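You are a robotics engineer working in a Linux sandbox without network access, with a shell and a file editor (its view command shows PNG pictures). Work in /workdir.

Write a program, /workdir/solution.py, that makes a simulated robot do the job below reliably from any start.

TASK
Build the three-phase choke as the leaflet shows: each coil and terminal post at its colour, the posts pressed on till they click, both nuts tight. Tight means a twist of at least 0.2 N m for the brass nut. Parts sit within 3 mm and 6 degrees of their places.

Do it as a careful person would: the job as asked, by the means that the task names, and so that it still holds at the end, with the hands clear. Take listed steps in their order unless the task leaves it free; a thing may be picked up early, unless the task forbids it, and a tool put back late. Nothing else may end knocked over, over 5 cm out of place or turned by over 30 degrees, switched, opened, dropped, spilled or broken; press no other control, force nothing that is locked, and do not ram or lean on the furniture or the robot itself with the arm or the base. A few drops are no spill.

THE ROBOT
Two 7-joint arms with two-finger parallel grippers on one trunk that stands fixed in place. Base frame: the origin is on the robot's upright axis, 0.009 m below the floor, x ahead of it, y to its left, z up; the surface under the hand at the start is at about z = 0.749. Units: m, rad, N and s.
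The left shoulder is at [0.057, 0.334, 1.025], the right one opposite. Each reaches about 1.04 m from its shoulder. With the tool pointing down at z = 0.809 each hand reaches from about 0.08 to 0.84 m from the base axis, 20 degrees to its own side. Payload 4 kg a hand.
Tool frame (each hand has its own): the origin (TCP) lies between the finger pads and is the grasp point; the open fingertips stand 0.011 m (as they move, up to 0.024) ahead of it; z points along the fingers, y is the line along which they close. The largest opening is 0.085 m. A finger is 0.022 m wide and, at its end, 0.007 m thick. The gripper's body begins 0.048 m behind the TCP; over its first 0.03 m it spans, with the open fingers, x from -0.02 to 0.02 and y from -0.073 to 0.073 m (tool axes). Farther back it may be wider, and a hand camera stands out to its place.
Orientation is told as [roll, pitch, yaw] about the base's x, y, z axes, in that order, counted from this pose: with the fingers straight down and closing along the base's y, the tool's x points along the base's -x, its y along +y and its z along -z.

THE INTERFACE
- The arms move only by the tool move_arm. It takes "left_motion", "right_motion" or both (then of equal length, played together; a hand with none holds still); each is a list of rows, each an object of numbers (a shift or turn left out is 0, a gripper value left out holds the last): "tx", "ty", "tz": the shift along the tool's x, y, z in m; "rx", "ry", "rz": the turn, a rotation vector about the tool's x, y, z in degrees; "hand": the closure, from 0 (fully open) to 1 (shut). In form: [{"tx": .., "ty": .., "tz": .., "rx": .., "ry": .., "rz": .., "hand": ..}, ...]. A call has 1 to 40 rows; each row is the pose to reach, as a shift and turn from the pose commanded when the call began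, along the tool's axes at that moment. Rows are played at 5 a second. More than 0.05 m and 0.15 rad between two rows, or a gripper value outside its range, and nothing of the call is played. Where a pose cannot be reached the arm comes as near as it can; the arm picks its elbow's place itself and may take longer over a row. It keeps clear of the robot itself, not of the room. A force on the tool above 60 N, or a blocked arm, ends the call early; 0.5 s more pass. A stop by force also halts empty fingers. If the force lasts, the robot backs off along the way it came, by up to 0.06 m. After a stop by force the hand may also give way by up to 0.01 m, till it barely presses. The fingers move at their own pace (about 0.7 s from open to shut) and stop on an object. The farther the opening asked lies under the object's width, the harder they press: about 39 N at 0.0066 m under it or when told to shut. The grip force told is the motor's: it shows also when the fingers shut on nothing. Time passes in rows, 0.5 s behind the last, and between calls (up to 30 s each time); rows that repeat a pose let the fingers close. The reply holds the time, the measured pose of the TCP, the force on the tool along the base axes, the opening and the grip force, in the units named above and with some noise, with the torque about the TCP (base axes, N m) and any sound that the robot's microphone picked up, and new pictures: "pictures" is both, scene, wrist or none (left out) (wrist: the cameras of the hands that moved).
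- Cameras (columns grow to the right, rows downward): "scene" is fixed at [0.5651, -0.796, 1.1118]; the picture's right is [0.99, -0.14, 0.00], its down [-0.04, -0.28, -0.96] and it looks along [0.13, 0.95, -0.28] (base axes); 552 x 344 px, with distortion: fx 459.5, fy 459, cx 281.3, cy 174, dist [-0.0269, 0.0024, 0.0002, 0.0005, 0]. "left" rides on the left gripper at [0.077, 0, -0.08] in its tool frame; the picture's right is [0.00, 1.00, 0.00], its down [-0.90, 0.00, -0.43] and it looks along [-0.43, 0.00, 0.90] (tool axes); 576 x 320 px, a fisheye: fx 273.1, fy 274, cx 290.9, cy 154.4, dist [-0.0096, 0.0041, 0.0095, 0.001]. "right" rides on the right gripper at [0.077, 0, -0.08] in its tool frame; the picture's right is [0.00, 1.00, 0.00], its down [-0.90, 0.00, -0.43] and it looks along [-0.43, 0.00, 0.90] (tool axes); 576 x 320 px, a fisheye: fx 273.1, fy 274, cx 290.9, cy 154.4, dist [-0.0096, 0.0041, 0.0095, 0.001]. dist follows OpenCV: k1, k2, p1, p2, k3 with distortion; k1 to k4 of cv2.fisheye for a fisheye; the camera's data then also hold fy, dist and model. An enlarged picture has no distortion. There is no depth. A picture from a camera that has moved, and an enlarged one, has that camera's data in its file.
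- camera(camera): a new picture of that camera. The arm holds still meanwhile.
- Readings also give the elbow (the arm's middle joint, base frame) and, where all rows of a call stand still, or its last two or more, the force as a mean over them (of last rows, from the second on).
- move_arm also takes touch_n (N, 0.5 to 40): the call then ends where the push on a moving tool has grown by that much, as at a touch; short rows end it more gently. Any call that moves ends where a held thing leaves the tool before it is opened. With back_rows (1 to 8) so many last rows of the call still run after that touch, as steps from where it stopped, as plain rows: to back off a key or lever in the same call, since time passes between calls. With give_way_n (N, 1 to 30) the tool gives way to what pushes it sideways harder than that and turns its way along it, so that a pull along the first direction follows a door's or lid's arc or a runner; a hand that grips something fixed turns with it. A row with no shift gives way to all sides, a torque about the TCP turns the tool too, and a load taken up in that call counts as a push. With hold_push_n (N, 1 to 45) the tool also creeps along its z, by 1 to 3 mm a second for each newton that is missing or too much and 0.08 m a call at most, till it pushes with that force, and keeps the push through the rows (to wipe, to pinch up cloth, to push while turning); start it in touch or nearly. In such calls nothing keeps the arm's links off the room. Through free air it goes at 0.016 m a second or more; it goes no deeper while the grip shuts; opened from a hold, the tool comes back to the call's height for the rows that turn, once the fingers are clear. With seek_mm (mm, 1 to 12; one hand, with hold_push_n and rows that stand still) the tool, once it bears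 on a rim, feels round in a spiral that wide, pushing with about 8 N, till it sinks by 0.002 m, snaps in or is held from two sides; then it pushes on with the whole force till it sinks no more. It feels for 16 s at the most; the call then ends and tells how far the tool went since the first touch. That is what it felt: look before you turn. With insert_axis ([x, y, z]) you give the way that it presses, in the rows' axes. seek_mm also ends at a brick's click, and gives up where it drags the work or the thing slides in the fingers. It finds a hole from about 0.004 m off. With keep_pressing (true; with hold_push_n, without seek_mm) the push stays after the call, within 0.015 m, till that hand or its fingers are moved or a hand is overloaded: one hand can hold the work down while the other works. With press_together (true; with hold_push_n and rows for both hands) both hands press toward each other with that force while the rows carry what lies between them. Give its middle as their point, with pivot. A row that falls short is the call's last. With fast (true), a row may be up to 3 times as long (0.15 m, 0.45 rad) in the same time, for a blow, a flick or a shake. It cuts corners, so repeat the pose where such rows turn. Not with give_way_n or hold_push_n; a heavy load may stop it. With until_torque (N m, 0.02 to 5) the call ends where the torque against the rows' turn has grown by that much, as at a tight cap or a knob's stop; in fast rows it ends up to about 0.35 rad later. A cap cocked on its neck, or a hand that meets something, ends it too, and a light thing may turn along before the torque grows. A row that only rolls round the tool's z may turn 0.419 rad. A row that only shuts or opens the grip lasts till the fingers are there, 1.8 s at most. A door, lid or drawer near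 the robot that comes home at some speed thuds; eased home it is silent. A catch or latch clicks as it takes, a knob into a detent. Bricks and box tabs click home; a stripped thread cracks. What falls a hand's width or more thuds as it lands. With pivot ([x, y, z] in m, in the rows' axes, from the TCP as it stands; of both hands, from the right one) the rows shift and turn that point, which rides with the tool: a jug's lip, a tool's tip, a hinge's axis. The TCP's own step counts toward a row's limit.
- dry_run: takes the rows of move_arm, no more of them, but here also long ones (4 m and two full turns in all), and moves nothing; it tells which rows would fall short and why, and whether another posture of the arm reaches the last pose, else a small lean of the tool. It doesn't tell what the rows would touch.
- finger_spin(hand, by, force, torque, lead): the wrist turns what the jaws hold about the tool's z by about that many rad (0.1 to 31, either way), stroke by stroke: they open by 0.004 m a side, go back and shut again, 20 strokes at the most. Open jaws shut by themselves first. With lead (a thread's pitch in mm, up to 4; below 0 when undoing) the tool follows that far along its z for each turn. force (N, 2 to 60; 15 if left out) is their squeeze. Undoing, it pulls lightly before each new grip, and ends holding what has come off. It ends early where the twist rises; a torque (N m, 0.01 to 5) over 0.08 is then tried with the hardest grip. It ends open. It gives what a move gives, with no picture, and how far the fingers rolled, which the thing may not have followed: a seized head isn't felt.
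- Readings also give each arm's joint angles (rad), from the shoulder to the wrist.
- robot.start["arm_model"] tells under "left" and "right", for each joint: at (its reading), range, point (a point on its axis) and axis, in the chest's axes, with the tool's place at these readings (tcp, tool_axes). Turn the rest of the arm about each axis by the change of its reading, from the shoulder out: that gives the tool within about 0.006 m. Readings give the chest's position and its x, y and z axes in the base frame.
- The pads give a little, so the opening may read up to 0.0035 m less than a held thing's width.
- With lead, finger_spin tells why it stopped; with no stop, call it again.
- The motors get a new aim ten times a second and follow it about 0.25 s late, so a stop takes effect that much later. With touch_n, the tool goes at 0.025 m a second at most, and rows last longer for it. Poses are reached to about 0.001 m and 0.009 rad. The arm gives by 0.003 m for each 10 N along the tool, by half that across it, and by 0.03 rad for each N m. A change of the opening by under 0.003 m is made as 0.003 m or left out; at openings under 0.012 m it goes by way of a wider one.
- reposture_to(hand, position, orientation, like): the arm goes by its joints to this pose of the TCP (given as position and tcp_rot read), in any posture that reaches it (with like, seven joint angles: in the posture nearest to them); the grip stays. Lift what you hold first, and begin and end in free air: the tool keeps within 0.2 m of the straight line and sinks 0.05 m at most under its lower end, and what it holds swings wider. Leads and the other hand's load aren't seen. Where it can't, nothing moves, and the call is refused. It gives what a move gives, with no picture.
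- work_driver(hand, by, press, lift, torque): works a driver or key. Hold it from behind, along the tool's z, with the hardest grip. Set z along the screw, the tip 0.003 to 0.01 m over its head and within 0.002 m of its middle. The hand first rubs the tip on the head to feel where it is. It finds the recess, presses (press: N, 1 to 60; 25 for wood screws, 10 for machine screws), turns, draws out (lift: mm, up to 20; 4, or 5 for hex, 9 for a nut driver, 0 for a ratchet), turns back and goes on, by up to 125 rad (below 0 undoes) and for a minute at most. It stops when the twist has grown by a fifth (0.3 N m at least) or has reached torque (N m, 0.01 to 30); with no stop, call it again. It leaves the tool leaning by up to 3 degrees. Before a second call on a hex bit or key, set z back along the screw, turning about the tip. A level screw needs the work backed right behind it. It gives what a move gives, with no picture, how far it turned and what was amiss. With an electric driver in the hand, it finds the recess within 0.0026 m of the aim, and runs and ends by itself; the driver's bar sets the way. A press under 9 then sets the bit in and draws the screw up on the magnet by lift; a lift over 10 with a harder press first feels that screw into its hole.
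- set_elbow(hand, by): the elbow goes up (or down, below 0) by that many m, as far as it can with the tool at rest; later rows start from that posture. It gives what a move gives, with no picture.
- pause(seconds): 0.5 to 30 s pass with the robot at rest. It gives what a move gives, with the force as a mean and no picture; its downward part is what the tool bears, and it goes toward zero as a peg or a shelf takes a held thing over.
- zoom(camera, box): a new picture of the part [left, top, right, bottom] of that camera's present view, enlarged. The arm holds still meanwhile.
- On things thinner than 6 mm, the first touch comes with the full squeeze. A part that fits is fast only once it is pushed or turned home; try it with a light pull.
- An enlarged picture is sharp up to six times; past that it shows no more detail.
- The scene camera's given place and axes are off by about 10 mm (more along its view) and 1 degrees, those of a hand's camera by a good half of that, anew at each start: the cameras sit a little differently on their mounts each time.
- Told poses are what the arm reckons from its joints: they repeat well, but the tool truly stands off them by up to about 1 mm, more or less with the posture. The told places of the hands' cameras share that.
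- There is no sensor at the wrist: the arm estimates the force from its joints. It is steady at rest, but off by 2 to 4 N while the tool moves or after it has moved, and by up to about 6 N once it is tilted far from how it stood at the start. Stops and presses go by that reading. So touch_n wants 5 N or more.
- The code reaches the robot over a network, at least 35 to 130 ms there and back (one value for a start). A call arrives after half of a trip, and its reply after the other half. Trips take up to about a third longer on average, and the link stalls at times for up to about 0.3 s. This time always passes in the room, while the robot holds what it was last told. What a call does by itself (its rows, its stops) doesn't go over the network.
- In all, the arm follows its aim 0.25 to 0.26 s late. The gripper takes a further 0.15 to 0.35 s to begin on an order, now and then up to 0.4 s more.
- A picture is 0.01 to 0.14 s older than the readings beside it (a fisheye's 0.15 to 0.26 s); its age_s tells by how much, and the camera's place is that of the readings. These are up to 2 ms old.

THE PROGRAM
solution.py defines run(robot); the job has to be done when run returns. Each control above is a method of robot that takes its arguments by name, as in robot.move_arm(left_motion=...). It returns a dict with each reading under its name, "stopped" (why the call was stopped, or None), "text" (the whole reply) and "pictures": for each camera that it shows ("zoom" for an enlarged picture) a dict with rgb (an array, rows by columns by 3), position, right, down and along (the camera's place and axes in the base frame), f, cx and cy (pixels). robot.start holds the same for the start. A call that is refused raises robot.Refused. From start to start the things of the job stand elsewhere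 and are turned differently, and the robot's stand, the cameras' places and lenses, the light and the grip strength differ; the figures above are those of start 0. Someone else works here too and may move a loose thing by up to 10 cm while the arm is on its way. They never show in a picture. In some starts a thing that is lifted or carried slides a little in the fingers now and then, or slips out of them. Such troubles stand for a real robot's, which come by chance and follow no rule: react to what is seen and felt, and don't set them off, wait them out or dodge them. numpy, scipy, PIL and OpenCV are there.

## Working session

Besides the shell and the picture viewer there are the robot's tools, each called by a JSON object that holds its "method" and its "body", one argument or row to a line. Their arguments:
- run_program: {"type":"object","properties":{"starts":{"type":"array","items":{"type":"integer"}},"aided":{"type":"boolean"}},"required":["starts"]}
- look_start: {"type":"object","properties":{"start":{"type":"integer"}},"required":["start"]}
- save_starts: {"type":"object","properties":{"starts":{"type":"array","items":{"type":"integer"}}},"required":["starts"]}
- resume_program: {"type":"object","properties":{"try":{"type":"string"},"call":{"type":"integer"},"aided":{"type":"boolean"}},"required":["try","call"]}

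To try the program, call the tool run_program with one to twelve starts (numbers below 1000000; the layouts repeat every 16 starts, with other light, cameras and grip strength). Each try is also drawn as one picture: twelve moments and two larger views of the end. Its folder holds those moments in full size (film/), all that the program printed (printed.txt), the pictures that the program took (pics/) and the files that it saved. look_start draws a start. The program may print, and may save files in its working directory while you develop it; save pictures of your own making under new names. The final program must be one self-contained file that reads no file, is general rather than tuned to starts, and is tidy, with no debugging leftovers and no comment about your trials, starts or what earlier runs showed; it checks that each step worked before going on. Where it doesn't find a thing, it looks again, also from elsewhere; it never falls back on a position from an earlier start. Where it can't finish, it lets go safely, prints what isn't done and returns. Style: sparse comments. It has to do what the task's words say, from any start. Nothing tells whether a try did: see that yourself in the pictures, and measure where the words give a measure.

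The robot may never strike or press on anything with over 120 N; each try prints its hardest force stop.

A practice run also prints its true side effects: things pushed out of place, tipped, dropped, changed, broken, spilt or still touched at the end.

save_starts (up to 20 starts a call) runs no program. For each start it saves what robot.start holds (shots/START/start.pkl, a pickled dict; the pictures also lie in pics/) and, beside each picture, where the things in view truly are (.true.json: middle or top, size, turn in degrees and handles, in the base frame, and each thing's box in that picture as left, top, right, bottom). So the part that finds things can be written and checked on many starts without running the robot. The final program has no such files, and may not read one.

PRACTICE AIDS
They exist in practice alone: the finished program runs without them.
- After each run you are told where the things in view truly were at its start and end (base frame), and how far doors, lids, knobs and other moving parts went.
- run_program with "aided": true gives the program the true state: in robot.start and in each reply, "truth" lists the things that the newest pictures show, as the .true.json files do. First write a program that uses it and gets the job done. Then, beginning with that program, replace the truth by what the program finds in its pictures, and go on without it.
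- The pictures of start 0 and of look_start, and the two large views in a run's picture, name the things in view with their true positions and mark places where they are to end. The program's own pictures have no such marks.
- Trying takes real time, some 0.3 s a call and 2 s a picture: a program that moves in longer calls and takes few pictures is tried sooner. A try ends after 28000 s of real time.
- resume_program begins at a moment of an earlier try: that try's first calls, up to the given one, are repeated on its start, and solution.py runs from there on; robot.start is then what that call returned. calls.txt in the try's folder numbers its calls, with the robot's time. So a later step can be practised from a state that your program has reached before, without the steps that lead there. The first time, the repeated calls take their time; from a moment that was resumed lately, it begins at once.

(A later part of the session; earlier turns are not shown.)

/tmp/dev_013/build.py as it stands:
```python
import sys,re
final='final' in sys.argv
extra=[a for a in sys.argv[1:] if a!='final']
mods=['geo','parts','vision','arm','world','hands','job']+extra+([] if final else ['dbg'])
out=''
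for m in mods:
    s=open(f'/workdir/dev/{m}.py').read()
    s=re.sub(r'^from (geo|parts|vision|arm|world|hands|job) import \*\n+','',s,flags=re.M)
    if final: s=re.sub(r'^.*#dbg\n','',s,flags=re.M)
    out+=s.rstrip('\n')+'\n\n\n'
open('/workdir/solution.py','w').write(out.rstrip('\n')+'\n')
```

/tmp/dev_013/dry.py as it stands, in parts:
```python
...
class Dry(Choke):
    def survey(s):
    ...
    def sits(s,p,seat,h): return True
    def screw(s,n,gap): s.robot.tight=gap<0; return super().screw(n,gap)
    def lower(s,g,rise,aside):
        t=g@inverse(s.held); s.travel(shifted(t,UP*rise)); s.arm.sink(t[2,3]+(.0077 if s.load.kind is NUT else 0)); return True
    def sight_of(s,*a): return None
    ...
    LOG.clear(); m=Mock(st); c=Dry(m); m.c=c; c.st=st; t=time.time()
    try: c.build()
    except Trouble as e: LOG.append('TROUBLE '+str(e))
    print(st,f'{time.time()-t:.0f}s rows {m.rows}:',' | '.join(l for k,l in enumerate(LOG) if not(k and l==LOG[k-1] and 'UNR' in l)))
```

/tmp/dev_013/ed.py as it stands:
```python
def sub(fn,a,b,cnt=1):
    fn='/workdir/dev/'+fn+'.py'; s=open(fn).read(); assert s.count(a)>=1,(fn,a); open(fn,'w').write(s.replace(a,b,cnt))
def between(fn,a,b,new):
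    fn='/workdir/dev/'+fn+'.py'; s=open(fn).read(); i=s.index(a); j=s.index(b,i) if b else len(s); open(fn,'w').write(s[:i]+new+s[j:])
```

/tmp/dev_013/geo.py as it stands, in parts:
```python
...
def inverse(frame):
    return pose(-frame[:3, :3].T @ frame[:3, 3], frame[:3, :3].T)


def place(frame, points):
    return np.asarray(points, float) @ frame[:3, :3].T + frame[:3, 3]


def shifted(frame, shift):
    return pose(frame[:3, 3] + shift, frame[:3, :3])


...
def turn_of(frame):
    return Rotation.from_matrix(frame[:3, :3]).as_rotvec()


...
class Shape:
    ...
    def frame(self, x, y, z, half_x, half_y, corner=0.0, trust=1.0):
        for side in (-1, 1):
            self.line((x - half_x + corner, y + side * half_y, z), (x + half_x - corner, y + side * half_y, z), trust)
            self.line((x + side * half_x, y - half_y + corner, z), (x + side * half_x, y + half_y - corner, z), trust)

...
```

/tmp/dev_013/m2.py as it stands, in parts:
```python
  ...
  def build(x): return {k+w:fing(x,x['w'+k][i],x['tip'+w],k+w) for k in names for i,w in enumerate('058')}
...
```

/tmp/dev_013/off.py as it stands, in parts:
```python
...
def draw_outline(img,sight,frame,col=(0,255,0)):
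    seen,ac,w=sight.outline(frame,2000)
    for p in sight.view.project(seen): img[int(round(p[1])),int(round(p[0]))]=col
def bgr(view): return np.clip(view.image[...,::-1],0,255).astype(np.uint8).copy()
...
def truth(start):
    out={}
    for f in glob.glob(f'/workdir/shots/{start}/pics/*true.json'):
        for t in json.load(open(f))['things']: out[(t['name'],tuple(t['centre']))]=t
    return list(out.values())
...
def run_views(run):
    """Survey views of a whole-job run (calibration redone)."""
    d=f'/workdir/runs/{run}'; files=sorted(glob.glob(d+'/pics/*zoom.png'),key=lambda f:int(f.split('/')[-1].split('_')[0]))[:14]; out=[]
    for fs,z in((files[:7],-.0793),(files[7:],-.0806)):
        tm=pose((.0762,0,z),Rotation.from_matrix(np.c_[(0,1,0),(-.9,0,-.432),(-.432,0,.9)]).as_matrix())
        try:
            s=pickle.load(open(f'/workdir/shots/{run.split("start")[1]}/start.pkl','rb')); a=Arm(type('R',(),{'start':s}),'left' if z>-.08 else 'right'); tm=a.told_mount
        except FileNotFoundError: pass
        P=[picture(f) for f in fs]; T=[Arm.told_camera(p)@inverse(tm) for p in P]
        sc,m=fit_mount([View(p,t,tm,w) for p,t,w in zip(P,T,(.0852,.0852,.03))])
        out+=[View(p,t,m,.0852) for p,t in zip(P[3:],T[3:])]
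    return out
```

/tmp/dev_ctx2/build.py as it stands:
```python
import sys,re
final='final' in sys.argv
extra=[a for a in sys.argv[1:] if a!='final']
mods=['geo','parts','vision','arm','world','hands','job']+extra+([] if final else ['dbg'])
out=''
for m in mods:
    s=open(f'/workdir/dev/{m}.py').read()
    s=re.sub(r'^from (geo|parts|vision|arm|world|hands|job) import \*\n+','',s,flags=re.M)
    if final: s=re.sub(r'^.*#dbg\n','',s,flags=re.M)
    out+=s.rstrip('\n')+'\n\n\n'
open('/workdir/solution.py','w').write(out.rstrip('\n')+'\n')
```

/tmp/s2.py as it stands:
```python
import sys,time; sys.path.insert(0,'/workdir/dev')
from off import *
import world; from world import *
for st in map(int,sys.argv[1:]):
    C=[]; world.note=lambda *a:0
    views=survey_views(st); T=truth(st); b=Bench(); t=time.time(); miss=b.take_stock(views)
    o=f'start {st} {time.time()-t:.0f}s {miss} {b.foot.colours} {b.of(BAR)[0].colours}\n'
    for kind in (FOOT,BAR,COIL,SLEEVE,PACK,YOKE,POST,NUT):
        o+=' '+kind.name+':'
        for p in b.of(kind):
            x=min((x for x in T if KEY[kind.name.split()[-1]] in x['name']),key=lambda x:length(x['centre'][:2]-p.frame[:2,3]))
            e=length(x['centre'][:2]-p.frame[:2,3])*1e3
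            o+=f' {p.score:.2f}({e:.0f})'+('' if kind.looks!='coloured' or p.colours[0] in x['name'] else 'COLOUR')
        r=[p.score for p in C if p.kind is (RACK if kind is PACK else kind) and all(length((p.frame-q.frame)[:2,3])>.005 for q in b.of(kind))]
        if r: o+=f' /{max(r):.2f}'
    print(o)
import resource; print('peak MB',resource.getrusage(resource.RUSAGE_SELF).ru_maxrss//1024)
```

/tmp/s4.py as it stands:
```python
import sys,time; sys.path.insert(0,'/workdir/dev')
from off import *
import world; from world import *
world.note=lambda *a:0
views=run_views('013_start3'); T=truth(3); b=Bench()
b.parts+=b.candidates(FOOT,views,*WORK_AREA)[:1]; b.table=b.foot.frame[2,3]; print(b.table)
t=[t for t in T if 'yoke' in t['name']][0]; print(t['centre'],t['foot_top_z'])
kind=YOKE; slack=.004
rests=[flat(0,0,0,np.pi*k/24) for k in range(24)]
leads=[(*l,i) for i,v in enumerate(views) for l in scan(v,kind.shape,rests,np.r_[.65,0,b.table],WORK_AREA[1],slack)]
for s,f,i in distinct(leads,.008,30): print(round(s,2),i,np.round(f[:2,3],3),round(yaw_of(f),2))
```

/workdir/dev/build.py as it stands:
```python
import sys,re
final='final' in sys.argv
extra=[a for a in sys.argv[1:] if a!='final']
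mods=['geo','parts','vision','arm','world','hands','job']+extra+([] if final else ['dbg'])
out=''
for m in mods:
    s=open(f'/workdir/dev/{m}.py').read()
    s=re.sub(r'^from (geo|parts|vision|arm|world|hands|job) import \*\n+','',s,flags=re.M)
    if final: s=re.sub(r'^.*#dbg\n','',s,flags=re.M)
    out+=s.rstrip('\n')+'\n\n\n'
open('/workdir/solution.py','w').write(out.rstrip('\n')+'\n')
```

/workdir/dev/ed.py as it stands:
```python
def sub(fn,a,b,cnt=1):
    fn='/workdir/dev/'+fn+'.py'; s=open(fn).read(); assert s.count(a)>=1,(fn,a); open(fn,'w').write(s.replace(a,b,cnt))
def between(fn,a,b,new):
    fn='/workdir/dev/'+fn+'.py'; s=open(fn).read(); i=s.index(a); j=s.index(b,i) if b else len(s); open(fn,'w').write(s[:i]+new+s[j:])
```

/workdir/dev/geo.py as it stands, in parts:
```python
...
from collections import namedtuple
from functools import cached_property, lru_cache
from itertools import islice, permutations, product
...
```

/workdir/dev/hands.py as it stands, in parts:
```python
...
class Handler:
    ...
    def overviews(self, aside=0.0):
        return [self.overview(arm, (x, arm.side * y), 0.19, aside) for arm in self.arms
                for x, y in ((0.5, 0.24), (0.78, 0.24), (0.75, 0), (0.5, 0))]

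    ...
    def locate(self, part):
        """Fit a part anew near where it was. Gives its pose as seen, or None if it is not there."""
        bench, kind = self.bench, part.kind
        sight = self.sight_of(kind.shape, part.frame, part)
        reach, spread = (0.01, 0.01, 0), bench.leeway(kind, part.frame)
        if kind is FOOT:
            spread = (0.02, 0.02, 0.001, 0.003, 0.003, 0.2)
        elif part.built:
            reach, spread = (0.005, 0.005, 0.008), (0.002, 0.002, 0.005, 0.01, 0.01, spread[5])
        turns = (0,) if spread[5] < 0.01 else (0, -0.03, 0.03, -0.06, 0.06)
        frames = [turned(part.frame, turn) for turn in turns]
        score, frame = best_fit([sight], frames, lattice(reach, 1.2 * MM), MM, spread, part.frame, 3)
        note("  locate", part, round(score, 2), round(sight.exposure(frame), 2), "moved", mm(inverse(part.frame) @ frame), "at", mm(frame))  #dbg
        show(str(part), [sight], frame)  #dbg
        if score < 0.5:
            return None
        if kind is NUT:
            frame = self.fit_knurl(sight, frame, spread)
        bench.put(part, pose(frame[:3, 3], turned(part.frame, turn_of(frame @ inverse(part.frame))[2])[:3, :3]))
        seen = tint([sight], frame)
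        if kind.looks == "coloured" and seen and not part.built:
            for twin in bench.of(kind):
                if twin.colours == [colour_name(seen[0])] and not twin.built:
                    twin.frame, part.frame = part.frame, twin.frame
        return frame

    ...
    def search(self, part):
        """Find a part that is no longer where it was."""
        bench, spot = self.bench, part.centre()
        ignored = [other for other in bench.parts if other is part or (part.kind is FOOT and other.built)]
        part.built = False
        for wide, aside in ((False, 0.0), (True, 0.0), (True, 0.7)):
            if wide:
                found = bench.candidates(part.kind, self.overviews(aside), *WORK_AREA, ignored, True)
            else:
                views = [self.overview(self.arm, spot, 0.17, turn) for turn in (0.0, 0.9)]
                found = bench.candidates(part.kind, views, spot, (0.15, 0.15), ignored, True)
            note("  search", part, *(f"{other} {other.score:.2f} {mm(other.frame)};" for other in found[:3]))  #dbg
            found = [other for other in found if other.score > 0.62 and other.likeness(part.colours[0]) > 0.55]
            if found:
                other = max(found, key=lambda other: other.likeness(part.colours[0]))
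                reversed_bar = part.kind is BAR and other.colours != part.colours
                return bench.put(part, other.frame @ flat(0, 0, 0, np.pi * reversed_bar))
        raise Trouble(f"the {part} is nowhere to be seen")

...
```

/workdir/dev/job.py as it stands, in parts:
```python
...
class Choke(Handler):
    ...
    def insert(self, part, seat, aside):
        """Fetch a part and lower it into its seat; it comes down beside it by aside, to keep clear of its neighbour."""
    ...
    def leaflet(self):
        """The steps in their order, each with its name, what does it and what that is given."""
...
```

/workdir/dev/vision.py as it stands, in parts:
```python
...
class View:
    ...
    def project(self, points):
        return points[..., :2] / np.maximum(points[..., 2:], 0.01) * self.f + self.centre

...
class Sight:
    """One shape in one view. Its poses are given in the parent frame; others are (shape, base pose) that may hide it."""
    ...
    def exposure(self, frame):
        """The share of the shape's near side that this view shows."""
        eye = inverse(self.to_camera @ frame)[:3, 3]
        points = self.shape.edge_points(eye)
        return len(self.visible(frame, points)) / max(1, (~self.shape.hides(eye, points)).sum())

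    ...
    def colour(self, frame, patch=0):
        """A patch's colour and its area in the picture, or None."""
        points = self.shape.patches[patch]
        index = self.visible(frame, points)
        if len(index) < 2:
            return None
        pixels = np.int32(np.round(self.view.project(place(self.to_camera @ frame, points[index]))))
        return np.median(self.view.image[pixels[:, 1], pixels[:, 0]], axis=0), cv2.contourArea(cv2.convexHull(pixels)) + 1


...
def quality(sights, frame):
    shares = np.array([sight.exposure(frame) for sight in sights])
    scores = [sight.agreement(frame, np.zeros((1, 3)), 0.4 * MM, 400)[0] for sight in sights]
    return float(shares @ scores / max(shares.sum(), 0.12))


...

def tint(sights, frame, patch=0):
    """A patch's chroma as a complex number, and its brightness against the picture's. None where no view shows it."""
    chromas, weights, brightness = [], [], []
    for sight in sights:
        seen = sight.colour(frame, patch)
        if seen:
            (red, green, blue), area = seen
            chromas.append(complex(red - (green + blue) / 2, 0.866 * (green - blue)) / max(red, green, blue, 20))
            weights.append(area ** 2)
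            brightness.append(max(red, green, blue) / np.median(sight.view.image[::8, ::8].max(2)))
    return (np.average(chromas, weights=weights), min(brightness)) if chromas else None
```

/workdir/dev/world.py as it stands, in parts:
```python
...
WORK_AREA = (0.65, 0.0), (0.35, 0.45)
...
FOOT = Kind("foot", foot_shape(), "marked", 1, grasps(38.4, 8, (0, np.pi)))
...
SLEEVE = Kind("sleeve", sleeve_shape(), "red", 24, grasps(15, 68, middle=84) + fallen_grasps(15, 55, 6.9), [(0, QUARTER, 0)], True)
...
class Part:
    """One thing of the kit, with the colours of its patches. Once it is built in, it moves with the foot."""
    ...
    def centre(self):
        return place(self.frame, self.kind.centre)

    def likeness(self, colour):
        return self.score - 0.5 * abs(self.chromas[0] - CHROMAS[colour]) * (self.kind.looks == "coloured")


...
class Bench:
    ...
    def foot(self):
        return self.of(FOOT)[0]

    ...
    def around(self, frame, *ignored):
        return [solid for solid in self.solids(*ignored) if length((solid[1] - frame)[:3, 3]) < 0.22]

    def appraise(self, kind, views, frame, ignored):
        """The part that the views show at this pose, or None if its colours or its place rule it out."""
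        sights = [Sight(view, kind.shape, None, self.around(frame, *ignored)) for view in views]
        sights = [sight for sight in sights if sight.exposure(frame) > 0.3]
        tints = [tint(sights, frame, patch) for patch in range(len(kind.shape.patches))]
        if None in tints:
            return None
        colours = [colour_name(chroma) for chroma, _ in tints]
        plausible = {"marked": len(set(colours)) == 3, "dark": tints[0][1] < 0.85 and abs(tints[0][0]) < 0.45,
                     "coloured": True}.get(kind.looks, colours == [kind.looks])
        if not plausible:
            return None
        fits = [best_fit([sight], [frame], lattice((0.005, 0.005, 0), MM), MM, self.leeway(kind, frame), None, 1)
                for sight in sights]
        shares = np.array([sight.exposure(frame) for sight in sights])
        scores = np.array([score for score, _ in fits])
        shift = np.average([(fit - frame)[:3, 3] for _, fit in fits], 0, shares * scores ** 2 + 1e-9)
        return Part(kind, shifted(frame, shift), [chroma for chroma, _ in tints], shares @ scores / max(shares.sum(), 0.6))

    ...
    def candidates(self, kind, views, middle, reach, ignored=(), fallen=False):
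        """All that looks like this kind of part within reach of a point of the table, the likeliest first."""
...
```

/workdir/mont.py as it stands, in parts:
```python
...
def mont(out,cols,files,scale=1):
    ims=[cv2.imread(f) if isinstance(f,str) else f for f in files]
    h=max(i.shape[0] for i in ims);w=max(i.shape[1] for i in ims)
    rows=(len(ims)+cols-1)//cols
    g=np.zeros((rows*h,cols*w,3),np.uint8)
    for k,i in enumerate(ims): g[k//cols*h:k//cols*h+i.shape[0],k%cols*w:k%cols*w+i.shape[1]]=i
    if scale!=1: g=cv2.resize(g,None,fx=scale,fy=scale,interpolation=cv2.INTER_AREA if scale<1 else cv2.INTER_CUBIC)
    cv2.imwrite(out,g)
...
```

```bash
cd /workdir && python3 - <<'E'
import sys; sys.path.insert(0,'dev')
from ed import *
sub('geo','from functools','from contextlib import suppress\nfrom functools')
sub('hands','''        seen = tint([sight], frame)
        if kind.looks == "coloured" and seen and not part.built:
''','''        seen = kind.looks == "coloured" and not part.built and tint([sight], frame, narrowest=10)
        if seen:
''')
sub('hands','''if other.score > 0.62 and other.likeness(part.colours[0]) > 0.55]''','''if min(other.score, other.likeness(part.colours[0]) + 0.07) > least]''')
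sub('hands','''        part.built = False
        for wide''','''        part.built, least = False, 0.5 if part.kind is FOOT else 0.62
        for wide''')
sub('vision','''A patch's colour and its area in the picture''','''A patch's colour and its breadth in pixels''')
sub('vision','''cv2.contourArea(cv2.convexHull(pixels)) + 1''','''min(cv2.minAreaRect(pixels)[1]) + 0.5''')
sub('vision','''def tint(sights, frame, patch=0):''','''def tint(sights, frame, patch=0, narrowest=0):''')
sub('vision','''        if seen:
            (red, green, blue), area = seen''','''        if seen and seen[1] > narrowest:
            (red, green, blue), breadth = seen''')
sub('vision','area ** 2','breadth ** 3')
sub('dry','''    try: c.build()
''','''    try:
        c.survey()
        for name,step,*given in c.leaflet(): step(*given)
''')
sub('dry','''    def screw(s,n,gap): s.robot.tight=gap<0; return super().screw(n,gap)''','''    def screw(s,n,gap):
        s.robot.tight=gap<0; f=n.frame; super().screw(n,gap)
        if gap<0: n.frame=f''')
E
python3 dev/build.py; sed -i 's/views=survey_views(st); T=truth(st)/run=st; st=int(run.split("start")[-1]); views=run_views(run) if "start" in run else survey_views(st); T=truth(st%16)/; s/for st in map(int,sys.argv\[1:\])/for st in sys.argv[1:]/' /tmp/s2.py
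(python3 /tmp/s2.py 013_start3 013_start0 013_start1 013_start14 7 > /tmp/a.txt 2>&1 & python3 /tmp/s2.py 013_start10 013_start13 012_start5 2 > /tmp/b.txt 2>&1; wait); cat /tmp/a.txt /tmp/b.txt; python3 dev/dry.py 0 13 | cut -c1-900
```

```text
start 3 41s ['rack of packs', 'yoke'] ['red', 'yellow', 'blue'] ['blue', 'yellow', 'red']
 foot: 0.81(10) clamp bar: 0.72(10) coil: 0.80(8) 0.78(9) 0.76(9) sleeve: 0.74(11) 0.71(11) pack: yoke: 0.49(11) post: 0.81(10) 0.84(6) 0.89(4) nut: 0.91(5) 0.89(7)
start 0 41s ['rack of packs'] ['red', 'yellow', 'blue'] ['blue', 'yellow', 'red']
 foot: 0.87(2) clamp bar: 0.86(1) coil: 0.62(3) 0.84(2) 0.58(3) sleeve: 0.77(13) 0.76(2) pack: yoke: 0.87(2) post: 0.87(1) 0.88(1) 0.88(3) nut: 0.91(6) 0.91(3)
start 1 42s ['rack of packs'] ['red', 'yellow', 'blue'] ['blue', 'yellow', 'red']
 foot: 0.85(16) clamp bar: 0.91(16) coil: 0.62(16) 0.80(15) 0.60(16) sleeve: 0.79(16) 0.75(16) pack: yoke: 0.74(17) post: 0.58(1) 0.62(250) 0.60(2) nut: 0.67(1) 0.60(15)
start 14 42s ['rack of packs', 'post'] ['red', 'yellow', 'blue'] ['blue', 'yellow', 'red']
 foot: 0.69(8) clamp bar: 0.68(8) coil: 0.85(7) 0.67(7) 0.59(8) sleeve: 0.69(7) 0.65(9) pack: yoke: 0.86(9) post: 0.58(7) 0.54(6) 0.85(10) nut: 0.82(9) 0.63(338)
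start 7 47s [] ['red', 'yellow', 'blue'] ['blue', 'yellow', 'red']
 foot: 0.87(1) clamp bar: 0.91(2) coil: 0.81(0) 0.79(1) 0.84(1) sleeve: 0.77(1) 0.72(1) pack: 0.81(1) 0.81(2) 0.81(2) yoke: 0.93(1) post: 0.86(1) 0.84(2) 0.87(2) nut: 0.92(2) 0.90(1)
peak MB 335
start 10 40s [] ['red', 'yellow', 'blue'] ['blue', 'yellow', 'red']
 foot: 0.85(2) clamp bar: 0.88(3) coil: 0.75(4) 0.79(4) 0.83(4) sleeve: 0.74(3) 0.70(3) pack: 0.64(1) 0.64(1) 0.64(1) yoke: 0.88(4) post: 0.88(1) 0.87(2) 0.88(2) nut: 0.91(1) 0.91(2)
start 13 41s ['rack of packs'] ['red', 'yellow', 'blue'] ['blue', 'yellow', 'red']
 foot: 0.84(6) clamp bar: 0.89(6) coil: 0.74(5) 0.75(5) 0.82(7) sleeve: 0.73(7) 0.71(7) pack: yoke: 0.90(8) post: 0.87(4) 0.83(4) 0.90(2) nut: 0.91(4) 0.89(4)
start 5 41s [] ['red', 'yellow', 'blue'] ['blue', 'yellow', 'red']
 foot: 0.78(10) clamp bar: 0.87(8) coil: 0.73(4) 0.84(6) 0.80(7) sleeve: 0.78(9) 0.75(10) pack: 0.82(10) 0.82(10) 0.82(10) yoke: 0.59(11) post: 0.86(5) 0.83(7) 0.69(8) nut: 0.92(8) 0.91(8)
start 2 48s [] ['red', 'yellow', 'blue'] ['blue', 'yellow', 'red']
 foot: 0.85(1) clamp bar: 0.90(2) coil: 0.79(1) 0.81(1) 0.81(2) sleeve: 0.73(1) 0.71(1) pack: 0.82(1) 0.82(1) 0.82(2) yoke: 0.86(1) post: 0.83(1) 0.84(1) 0.86(1) nut: 0.89(2) 0.89(1)
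peak MB 327
0 16s rows 3042: move clamp bar [  5.2 -59.8   0. ] [0 0 0] | cbar L0.48 | move foot [ -7.2 -39.6   0. ] [   0    0 -300] | ffoot L1.62 | sslee L0.75 | sslee L0.86 | ppack L0.3 | ppack L0.8 | ppack L0.9 | rcoil RELAY R1.18 | rcoil L1.03 | ycoil RELAY R0.95 | ycoil R0.99 | bcoil RELAY R0.8 | bcoil L1.55 | rake right 3.71 (h0.21 l0.70) [   4.5 -179.9    0. ] [   0    0 -250] | yyoke R1.09 | cbar R1.19 | nnut L0.56 | nnut RELAY L0.08 | nnut R0.58 | rpost R0.91 | ypost L0.89 | bpost L0.85
13 23s rows 2515: move clamp bar [  16.5 -170.1    0. ] [0 0 0] | cbar R0.62 | move foot [0. 0. 0.] [   0    0 -400] | ffoot L0.79 | sslee L0.49 | sslee L0.85 | ppack L0.42 | ppack L1.06 | ppack L1.22 | rcoil L0.48 | ycoil L0.67 | bcoil RELAY R1.15 | bcoil L0.57 | rake right 2.53 (h-0.00 l0.45) [  -0. -120.    0.] [0 0 0] | yyoke R1.05 | cbar L0.82 | nnut L0.0 | nnut L0.41 | rpost L0.13 | ypost L0.27 | bpost L0.35
```

```bash
cd /workdir && for r in 0 1 10 14; do grep -e "locate sleeve" -e "locate clamp" -e "locate yoke" -e "locate red" runs/013_start$r/log.txt | sed 's/  */ /g; s/ at .*//' | awk '!s[$4]++' ; done; cat > /tmp/s5.py <<'E'
import sys,time; sys.path.insert(0,'/workdir/dev')
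from off import *
np.set_printoptions(precision=1,suppress=True)
for run in ('013_start3','012_start3','013_start1'):
    V=run_views(run); st=run.split('start')[1]
    info=list(pickle.load(open(f'/workdir/runs/008_start{st}/views.pkl','rb')).values())
    for k in (0,4):
        m=inverse(V[k].tool)@V[k].camera; print(run,m[:3,3]*1e3,turn_of(m@inverse(info[k][1]))*1e3,info[k][1][:3,3]*1e3)
E
python3 /tmp/s5.py; cat runs/013_start3/pics/007_zoom.json | head -c 600; echo; head -c 1500 runs/013_start3/calls.txt | cut -c1-140
```

```text
[31 92s] locate clamp bar 0.95 1.0 moved [ 1. -0.3 0.6] [ 0 0 -3]
[64 156s] locate sleeve 0.79 0.79 moved [-0.1 0.1 -0.4] [-3 -1 0]
[200 418s] locate red coil 0.77 1.0 moved [-0.6 0.6 -0. ] [9 1 1]
[549 950s] locate yoke 0.92 1.0 moved [ 0.9 -0.1 0.1] [ 0 0 -2]
[31 89s] locate clamp bar 0.96 0.97 moved [-0.1 0.2 0.4] [ 0 1 -1]
[47 123s] locate sleeve 0.78 0.8 moved [1.3 0.1 0.5] [ 1 -1 0]
[181 387s] locate red coil 0.82 1.0 moved [ 0.5 -1. -0.3] [-1 -6 0]
[246 505s] locate yoke 0.98 1.0 moved [-0.3 -0.2 -0. ] [-1 0 -1]
[31 89s] locate clamp bar 0.96 1.0 moved [ 0.7 -1. 1.2] [ 0 0 -1]
[51 130s] locate sleeve 0.88 0.79 moved [ 1.2 0. -0.3] [0 0 0]
[182 364s] locate red coil 0.87 1.0 moved [ 0.8 0.1 -1. ] [0 2 5]
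[258 514s] locate yoke 0.95 0.84 moved [ 0.2 -0.4 -0.2] [0 1 0]
[33 113s] locate sleeve 0.82 0.8 moved [ 0.7 -1.3 0.2] [0 0 0]
[159 346s] locate red coil 0.84 1.0 moved [-0.8 -1. -0.4] [1 5 3]
[225 483s] locate yoke 0.9 0.86 moved [-1.9 -1. -0.1] [0 2 3]
[247 520s] locate clamp bar 0.94 1.0 moved [-0.8 -1.1 -0.1] [0 3 0]
013_start3 [ 80.   -2.5 -82.5] [-0.3  0.6 -1.5] [ 80.1  -2.4 -82.4]
013_start3 [ 78.9  -2.7 -83.2] [-1.8  6.5  9.4] [ 72.5   0.9 -79.9]
012_start3 [ 80.   -2.5 -82.5] [-0.4  0.9 -1.5] [ 80.1  -2.4 -82.4]
012_start3 [ 80.8  -2.8 -81.5] [ -2.3 -15.7   8.8] [ 72.5   0.9 -79.9]
013_start1 [ 79.9  -2.  -78.3] [-0.1  3.6 -1.5] [ 80.1  -1.8 -77.9]
013_start1 [ 79.9  -3.5 -77.9] [0.5 4.8 4.5] [ 72.4   7.9 -76.6]
{"position": [0.254, 0.412, 1.1293], "right": [-0.1026, 0.9947, 0.0019], "down": [0.8979, 0.0918, 0.4306], "along": [0.4281, 0.046, -0.9026], "f": 765.5, "cx": 287.4, "cy": 14.9, "age_s": 0.167}
1 2.9 s move_arm
2 4.3 s move_arm
3 4.4 s zoom
4 4.6 s zoom
5 6.6 s move_arm
6 6.7 s zoom
7 10.2 s move_arm
8 11.5 s move_arm
9 11.7 s zoom
10 11.8 s zoom
11 14.1 s move_arm
12 14.2 s zoom
13 19.3 s move_arm
14 19.4 s zoom
15 23.6 s move_arm
16 23.9 s zoom
17 27.9 s move_arm
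18 28.0 s zoom
19 31.9 s move_arm
20 32.0 s zoom
21 38.0 s move_arm
22 42.4 s move_arm
23 42.5 s zoom
24 46.6 s move_arm
25 46.7 s zoom
26 50.8 s move_arm
27 50.9 s zoom
28 54.7 s move_arm
29 54.8 s zoom
```

```bash
cd /workdir && sed -i 's/for fs,z in((files\[:7\],-.0793),(files\[7:\],-.0806))/for fs,z in((files[:3]+files[6:10],-.0793),(files[3:6]+files[10:],-.0806))/' dev/off.py
(python3 /tmp/s2.py 013_start3 013_start0 013_start1 013_start14 > /tmp/a.txt 2>&1 & python3 /tmp/s2.py 013_start10 013_start13 012_start5 012_start3 > /tmp/b.txt 2>&1; wait); cat /tmp/a.txt /tmp/b.txt; python3 /tmp/s4.py | head -24 | tr '\n' ';'
```

```text
start 3 47s [] ['red', 'yellow', 'blue'] ['blue', 'yellow', 'red']
 foot: 0.87(0) clamp bar: 0.89(0) coil: 0.76(1) 0.79(1) 0.78(1) sleeve: 0.72(0) 0.72(1) pack: 0.86(1) 0.86(1) 0.86(1) yoke: 0.91(1) post: 0.82(1) 0.85(1) 0.88(0) nut: 0.90(1) 0.90(0)
start 0 47s [] ['red', 'yellow', 'blue'] ['blue', 'yellow', 'red']
 foot: 0.87(1) clamp bar: 0.90(1) coil: 0.77(1) 0.84(1) 0.87(1) sleeve: 0.75(13) 0.74(1) pack: 0.86(2) 0.86(2) 0.86(2) yoke: 0.89(1) post: 0.85(1) 0.84(1) 0.85(2) nut: 0.91(1) 0.90(2)
start 1 50s [] ['red', 'yellow', 'blue'] ['blue', 'yellow', 'red']
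 foot: 0.86(1) clamp bar: 0.91(1) coil: 0.81(0) 0.80(1) 0.85(0) sleeve: 0.77(1) 0.75(0) pack: 0.82(1) 0.82(1) 0.82(1) yoke: 0.90(1) post: 0.85(1) 0.81(1) 0.86(1) nut: 0.90(1) 0.89(1)
start 14 48s [] ['red', 'yellow', 'blue'] ['blue', 'yellow', 'red']
 foot: 0.86(1) clamp bar: 0.88(2) coil: 0.86(1) 0.79(1) 0.79(1) sleeve: 0.76(1) 0.70(1) pack: 0.80(1) 0.80(2) 0.80(2) yoke: 0.89(1) post: 0.86(2) 0.84(2) 0.90(1) nut: 0.91(1) 0.90(1)
peak MB 361
start 10 48s [] ['red', 'yellow', 'blue'] ['blue', 'yellow', 'red']
 foot: 0.85(2) clamp bar: 0.89(1) coil: 0.76(1) 0.79(0) 0.82(1) sleeve: 0.75(1) 0.71(2) pack: 0.81(3) 0.81(3) 0.81(2) yoke: 0.87(1) post: 0.86(2) 0.86(1) 0.87(3) nut: 0.91(3) 0.88(2)
start 13 49s [] ['red', 'yellow', 'blue'] ['blue', 'yellow', 'red']
 foot: 0.85(1) clamp bar: 0.90(1) coil: 0.74(0) 0.77(1) 0.83(0) sleeve: 0.75(1) 0.74(0) pack: 0.82(1) 0.82(1) 0.82(1) yoke: 0.90(0) post: 0.86(1) 0.82(1) 0.89(1) nut: 0.90(1) 0.90(1)
start 5 51s [] ['red', 'yellow', 'blue'] ['blue', 'yellow', 'red']
 foot: 0.87(1) clamp bar: 0.90(1) coil: 0.83(1) 0.82(1) 0.81(1) sleeve: 0.74(1) 0.74(0) pack: 0.84(1) 0.84(1) 0.84(0) yoke: 0.91(1) post: 0.86(1) 0.85(1) 0.86(1) nut: 0.91(1) 0.90(0)
start 3 47s [] ['red', 'yellow', 'blue'] ['blue', 'yellow', 'red']
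 foot: 0.87(0) clamp bar: 0.89(0) coil: 0.77(1) 0.80(0) 0.78(1) sleeve: 0.73(1) 0.72(0) pack: 0.86(1) 0.86(1) 0.86(1) yoke: 0.91(1) post: 0.83(1) 0.84(1) 0.88(0) nut: 0.90(1) 0.90(1)
peak MB 361
0.7352626012531879;[0.767, -0.253, 0.745] [0.735, 0.755];0.8 6 [ 0.65  -0.011] 1.7;0.77 6 [0.616 0.017] 1.7;0.76 1 [0.75  0.283] 0.0;0.75 2 [ 0.628 -0.045] 1.7;0.75 6 [ 0.622 -0.017] 1.7;0.75 4 [ 0.55  -0.089] 1.7;0.74 3 [ 0.539 -0.011] 1.7;0.72 1 [0.733 0.283] 0.0;0.72 6 [ 0.878 -0.161] 2.88;0.72 1 [0.672 0.239] 1.57;0.71 5 [ 0.767 -0.255] 1.57;0.7 1 [0.75  0.222] 0.0;0.7 5 [ 0.972 -0.217] 0.0;0.69 1 [0.672 0.217] 1.57;0.69 6 [0.644 0.006] 1.83;0.69 7 [ 0.544 -0.028] 1.7;0.68 6 [ 0.65  -0.028] 1.83;0.68 7 [ 0.584 -0.022] 1.7;0.67 5 [ 0.989 -0.217] 0.0;0.67 1 [0.733 0.222] 0.0;0.66 5 [ 0.995 -0.25 ] 0.0;0.66 3 [ 0.544 -0.061] 1.7;
```

```bash
cd /workdir && cat > /tmp/s4.py <<'E'
import sys,time; sys.path.insert(0,'/workdir/dev')
from off import *
import world; from world import *
world.note=lambda *a:0
views=run_views('013_start0'); T=truth(0); b=Bench()
b.parts+=b.candidates(FOOT,views,*WORK_AREA)[:1]; b.table=b.foot.frame[2,3]; print(b.table)
print([t['centre'] for t in T if 'sleeve' in t['name']])
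ims=[]
for p in b.candidates(SLEEVE,views,*WORK_AREA)[:2]:
    print(p.score,p.frame[:3,3])
    for i,v in enumerate(views):
        s=Sight(v,SLEEVE.shape,None,b.around(p.frame))
        if s.exposure(p.frame)>.3:
            im=bgr(v); draw_outline(im,s,p.frame); c=v.project(place(inverse(v.camera),p.centre())).astype(int); im=cv2.copyMakeBorder(im,100,100,100,100,0); ims.append(im[c[1]:c[1]+200,c[0]:c[0]+200]); print(i,s.exposure(p.frame),quality([s],p.frame))
mont('/workdir/pics/m.png',3,ims,2)
E
python3 /tmp/s4.py; grep "locate sleeve" runs/013_start0/log.txt | cut -c1-120
```

```text
0.7496688277198552
[[0.845, 0.038, 0.804], [0.878, -0.002, 0.804]]
0.7524563469455897 [ 0.89053244 -0.00314205  0.75599263]
2 0.7766497461928934 0.3720551497735776
6 0.7918781725888325 0.44279739412900226
0.7447599365138415 [0.84535986 0.03675428 0.75533397]
1 0.5 0.5764497558565707
2 1.0 0.6956077584208643
6 1.0 0.754083572514469
[64 156s]   locate sleeve 0.79 0.79 moved [-0.1  0.1 -0.4] [-3 -1  0] at [845.   37.2 755.1] [-3 -2  0]
[87 196s]   locate sleeve 0.94 0.8 moved [ 0.1 -0.5 -0.1] [ 0 -9  0] at [716.4  92.7 753.7] [ -1  -3 762]
[89 200s]   locate sleeve 0.85 0.79 moved [-11.6  -3.6  -0.8] [-4 -1  0] at [878.1  -3.1 755.1] [  -4   -2 -262]
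[91 202s]   locate sleeve 0.86 0.8 moved [ 0.2 -0.2  0.5] [-4  2  0] at [878.2  -3.3 755.6] [  -3    1 -262]
[112 239s]   locate sleeve 0.95 0.86 moved [ 0.6 -0.5 -0.2] [ -3 -21   0] at [711.5 -76.8 753.7] [ -3  -3 -28]
```

View /workdir/pics/m.png

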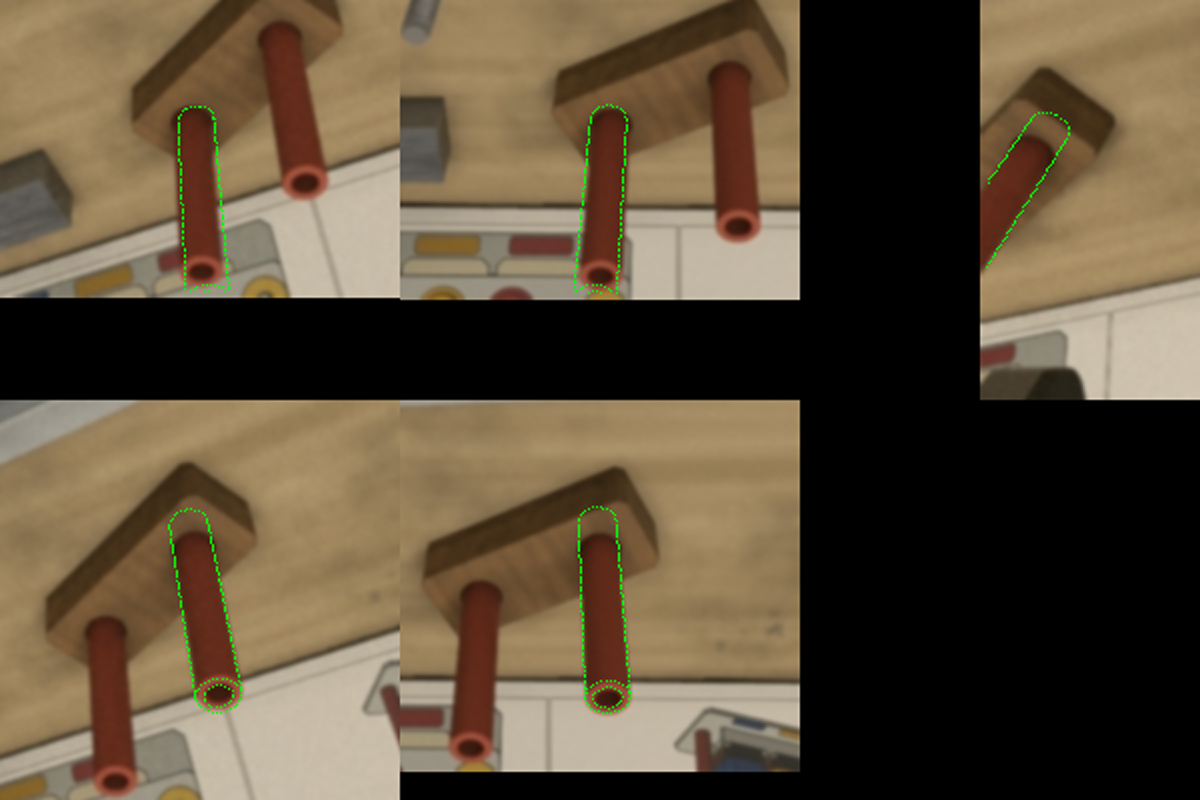

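```bash
cd /workdir && python3 - <<'E'
import sys; sys.path.insert(0,'dev')
from ed import *
sub('world','''        return Part(kind, shifted(frame, shift), [chroma for chroma, _ in tints], shares @ scores / max(shares.sum(), 0.6))''',
'''        score = shares @ scores / max(shares.sum(), 0.6) - 0.15 * (1 - shares.max())
        return Part(kind, shifted(frame, shift), [chroma for chroma, _ in tints], score)''')
sub('hands','(0.75, 0), (0.5, 0)','(0.79, 0), (0.52, 0)')
E
python3 dev/build.py; python3 /tmp/s2.py 013_start0
rm -rf runs/007_* runs/00[23]_*
```

```text
start 0 44s [] ['red', 'yellow', 'blue'] ['blue', 'yellow', 'red']
 foot: 0.87(1) clamp bar: 0.90(1) coil: 0.76(1) 0.84(1) 0.87(1) sleeve: 0.74(1) 0.73(1) pack: 0.85(2) 0.85(2) 0.85(2) yoke: 0.89(1) post: 0.85(1) 0.84(1) 0.85(2) nut: 0.91(1) 0.90(2)
peak MB 262
```

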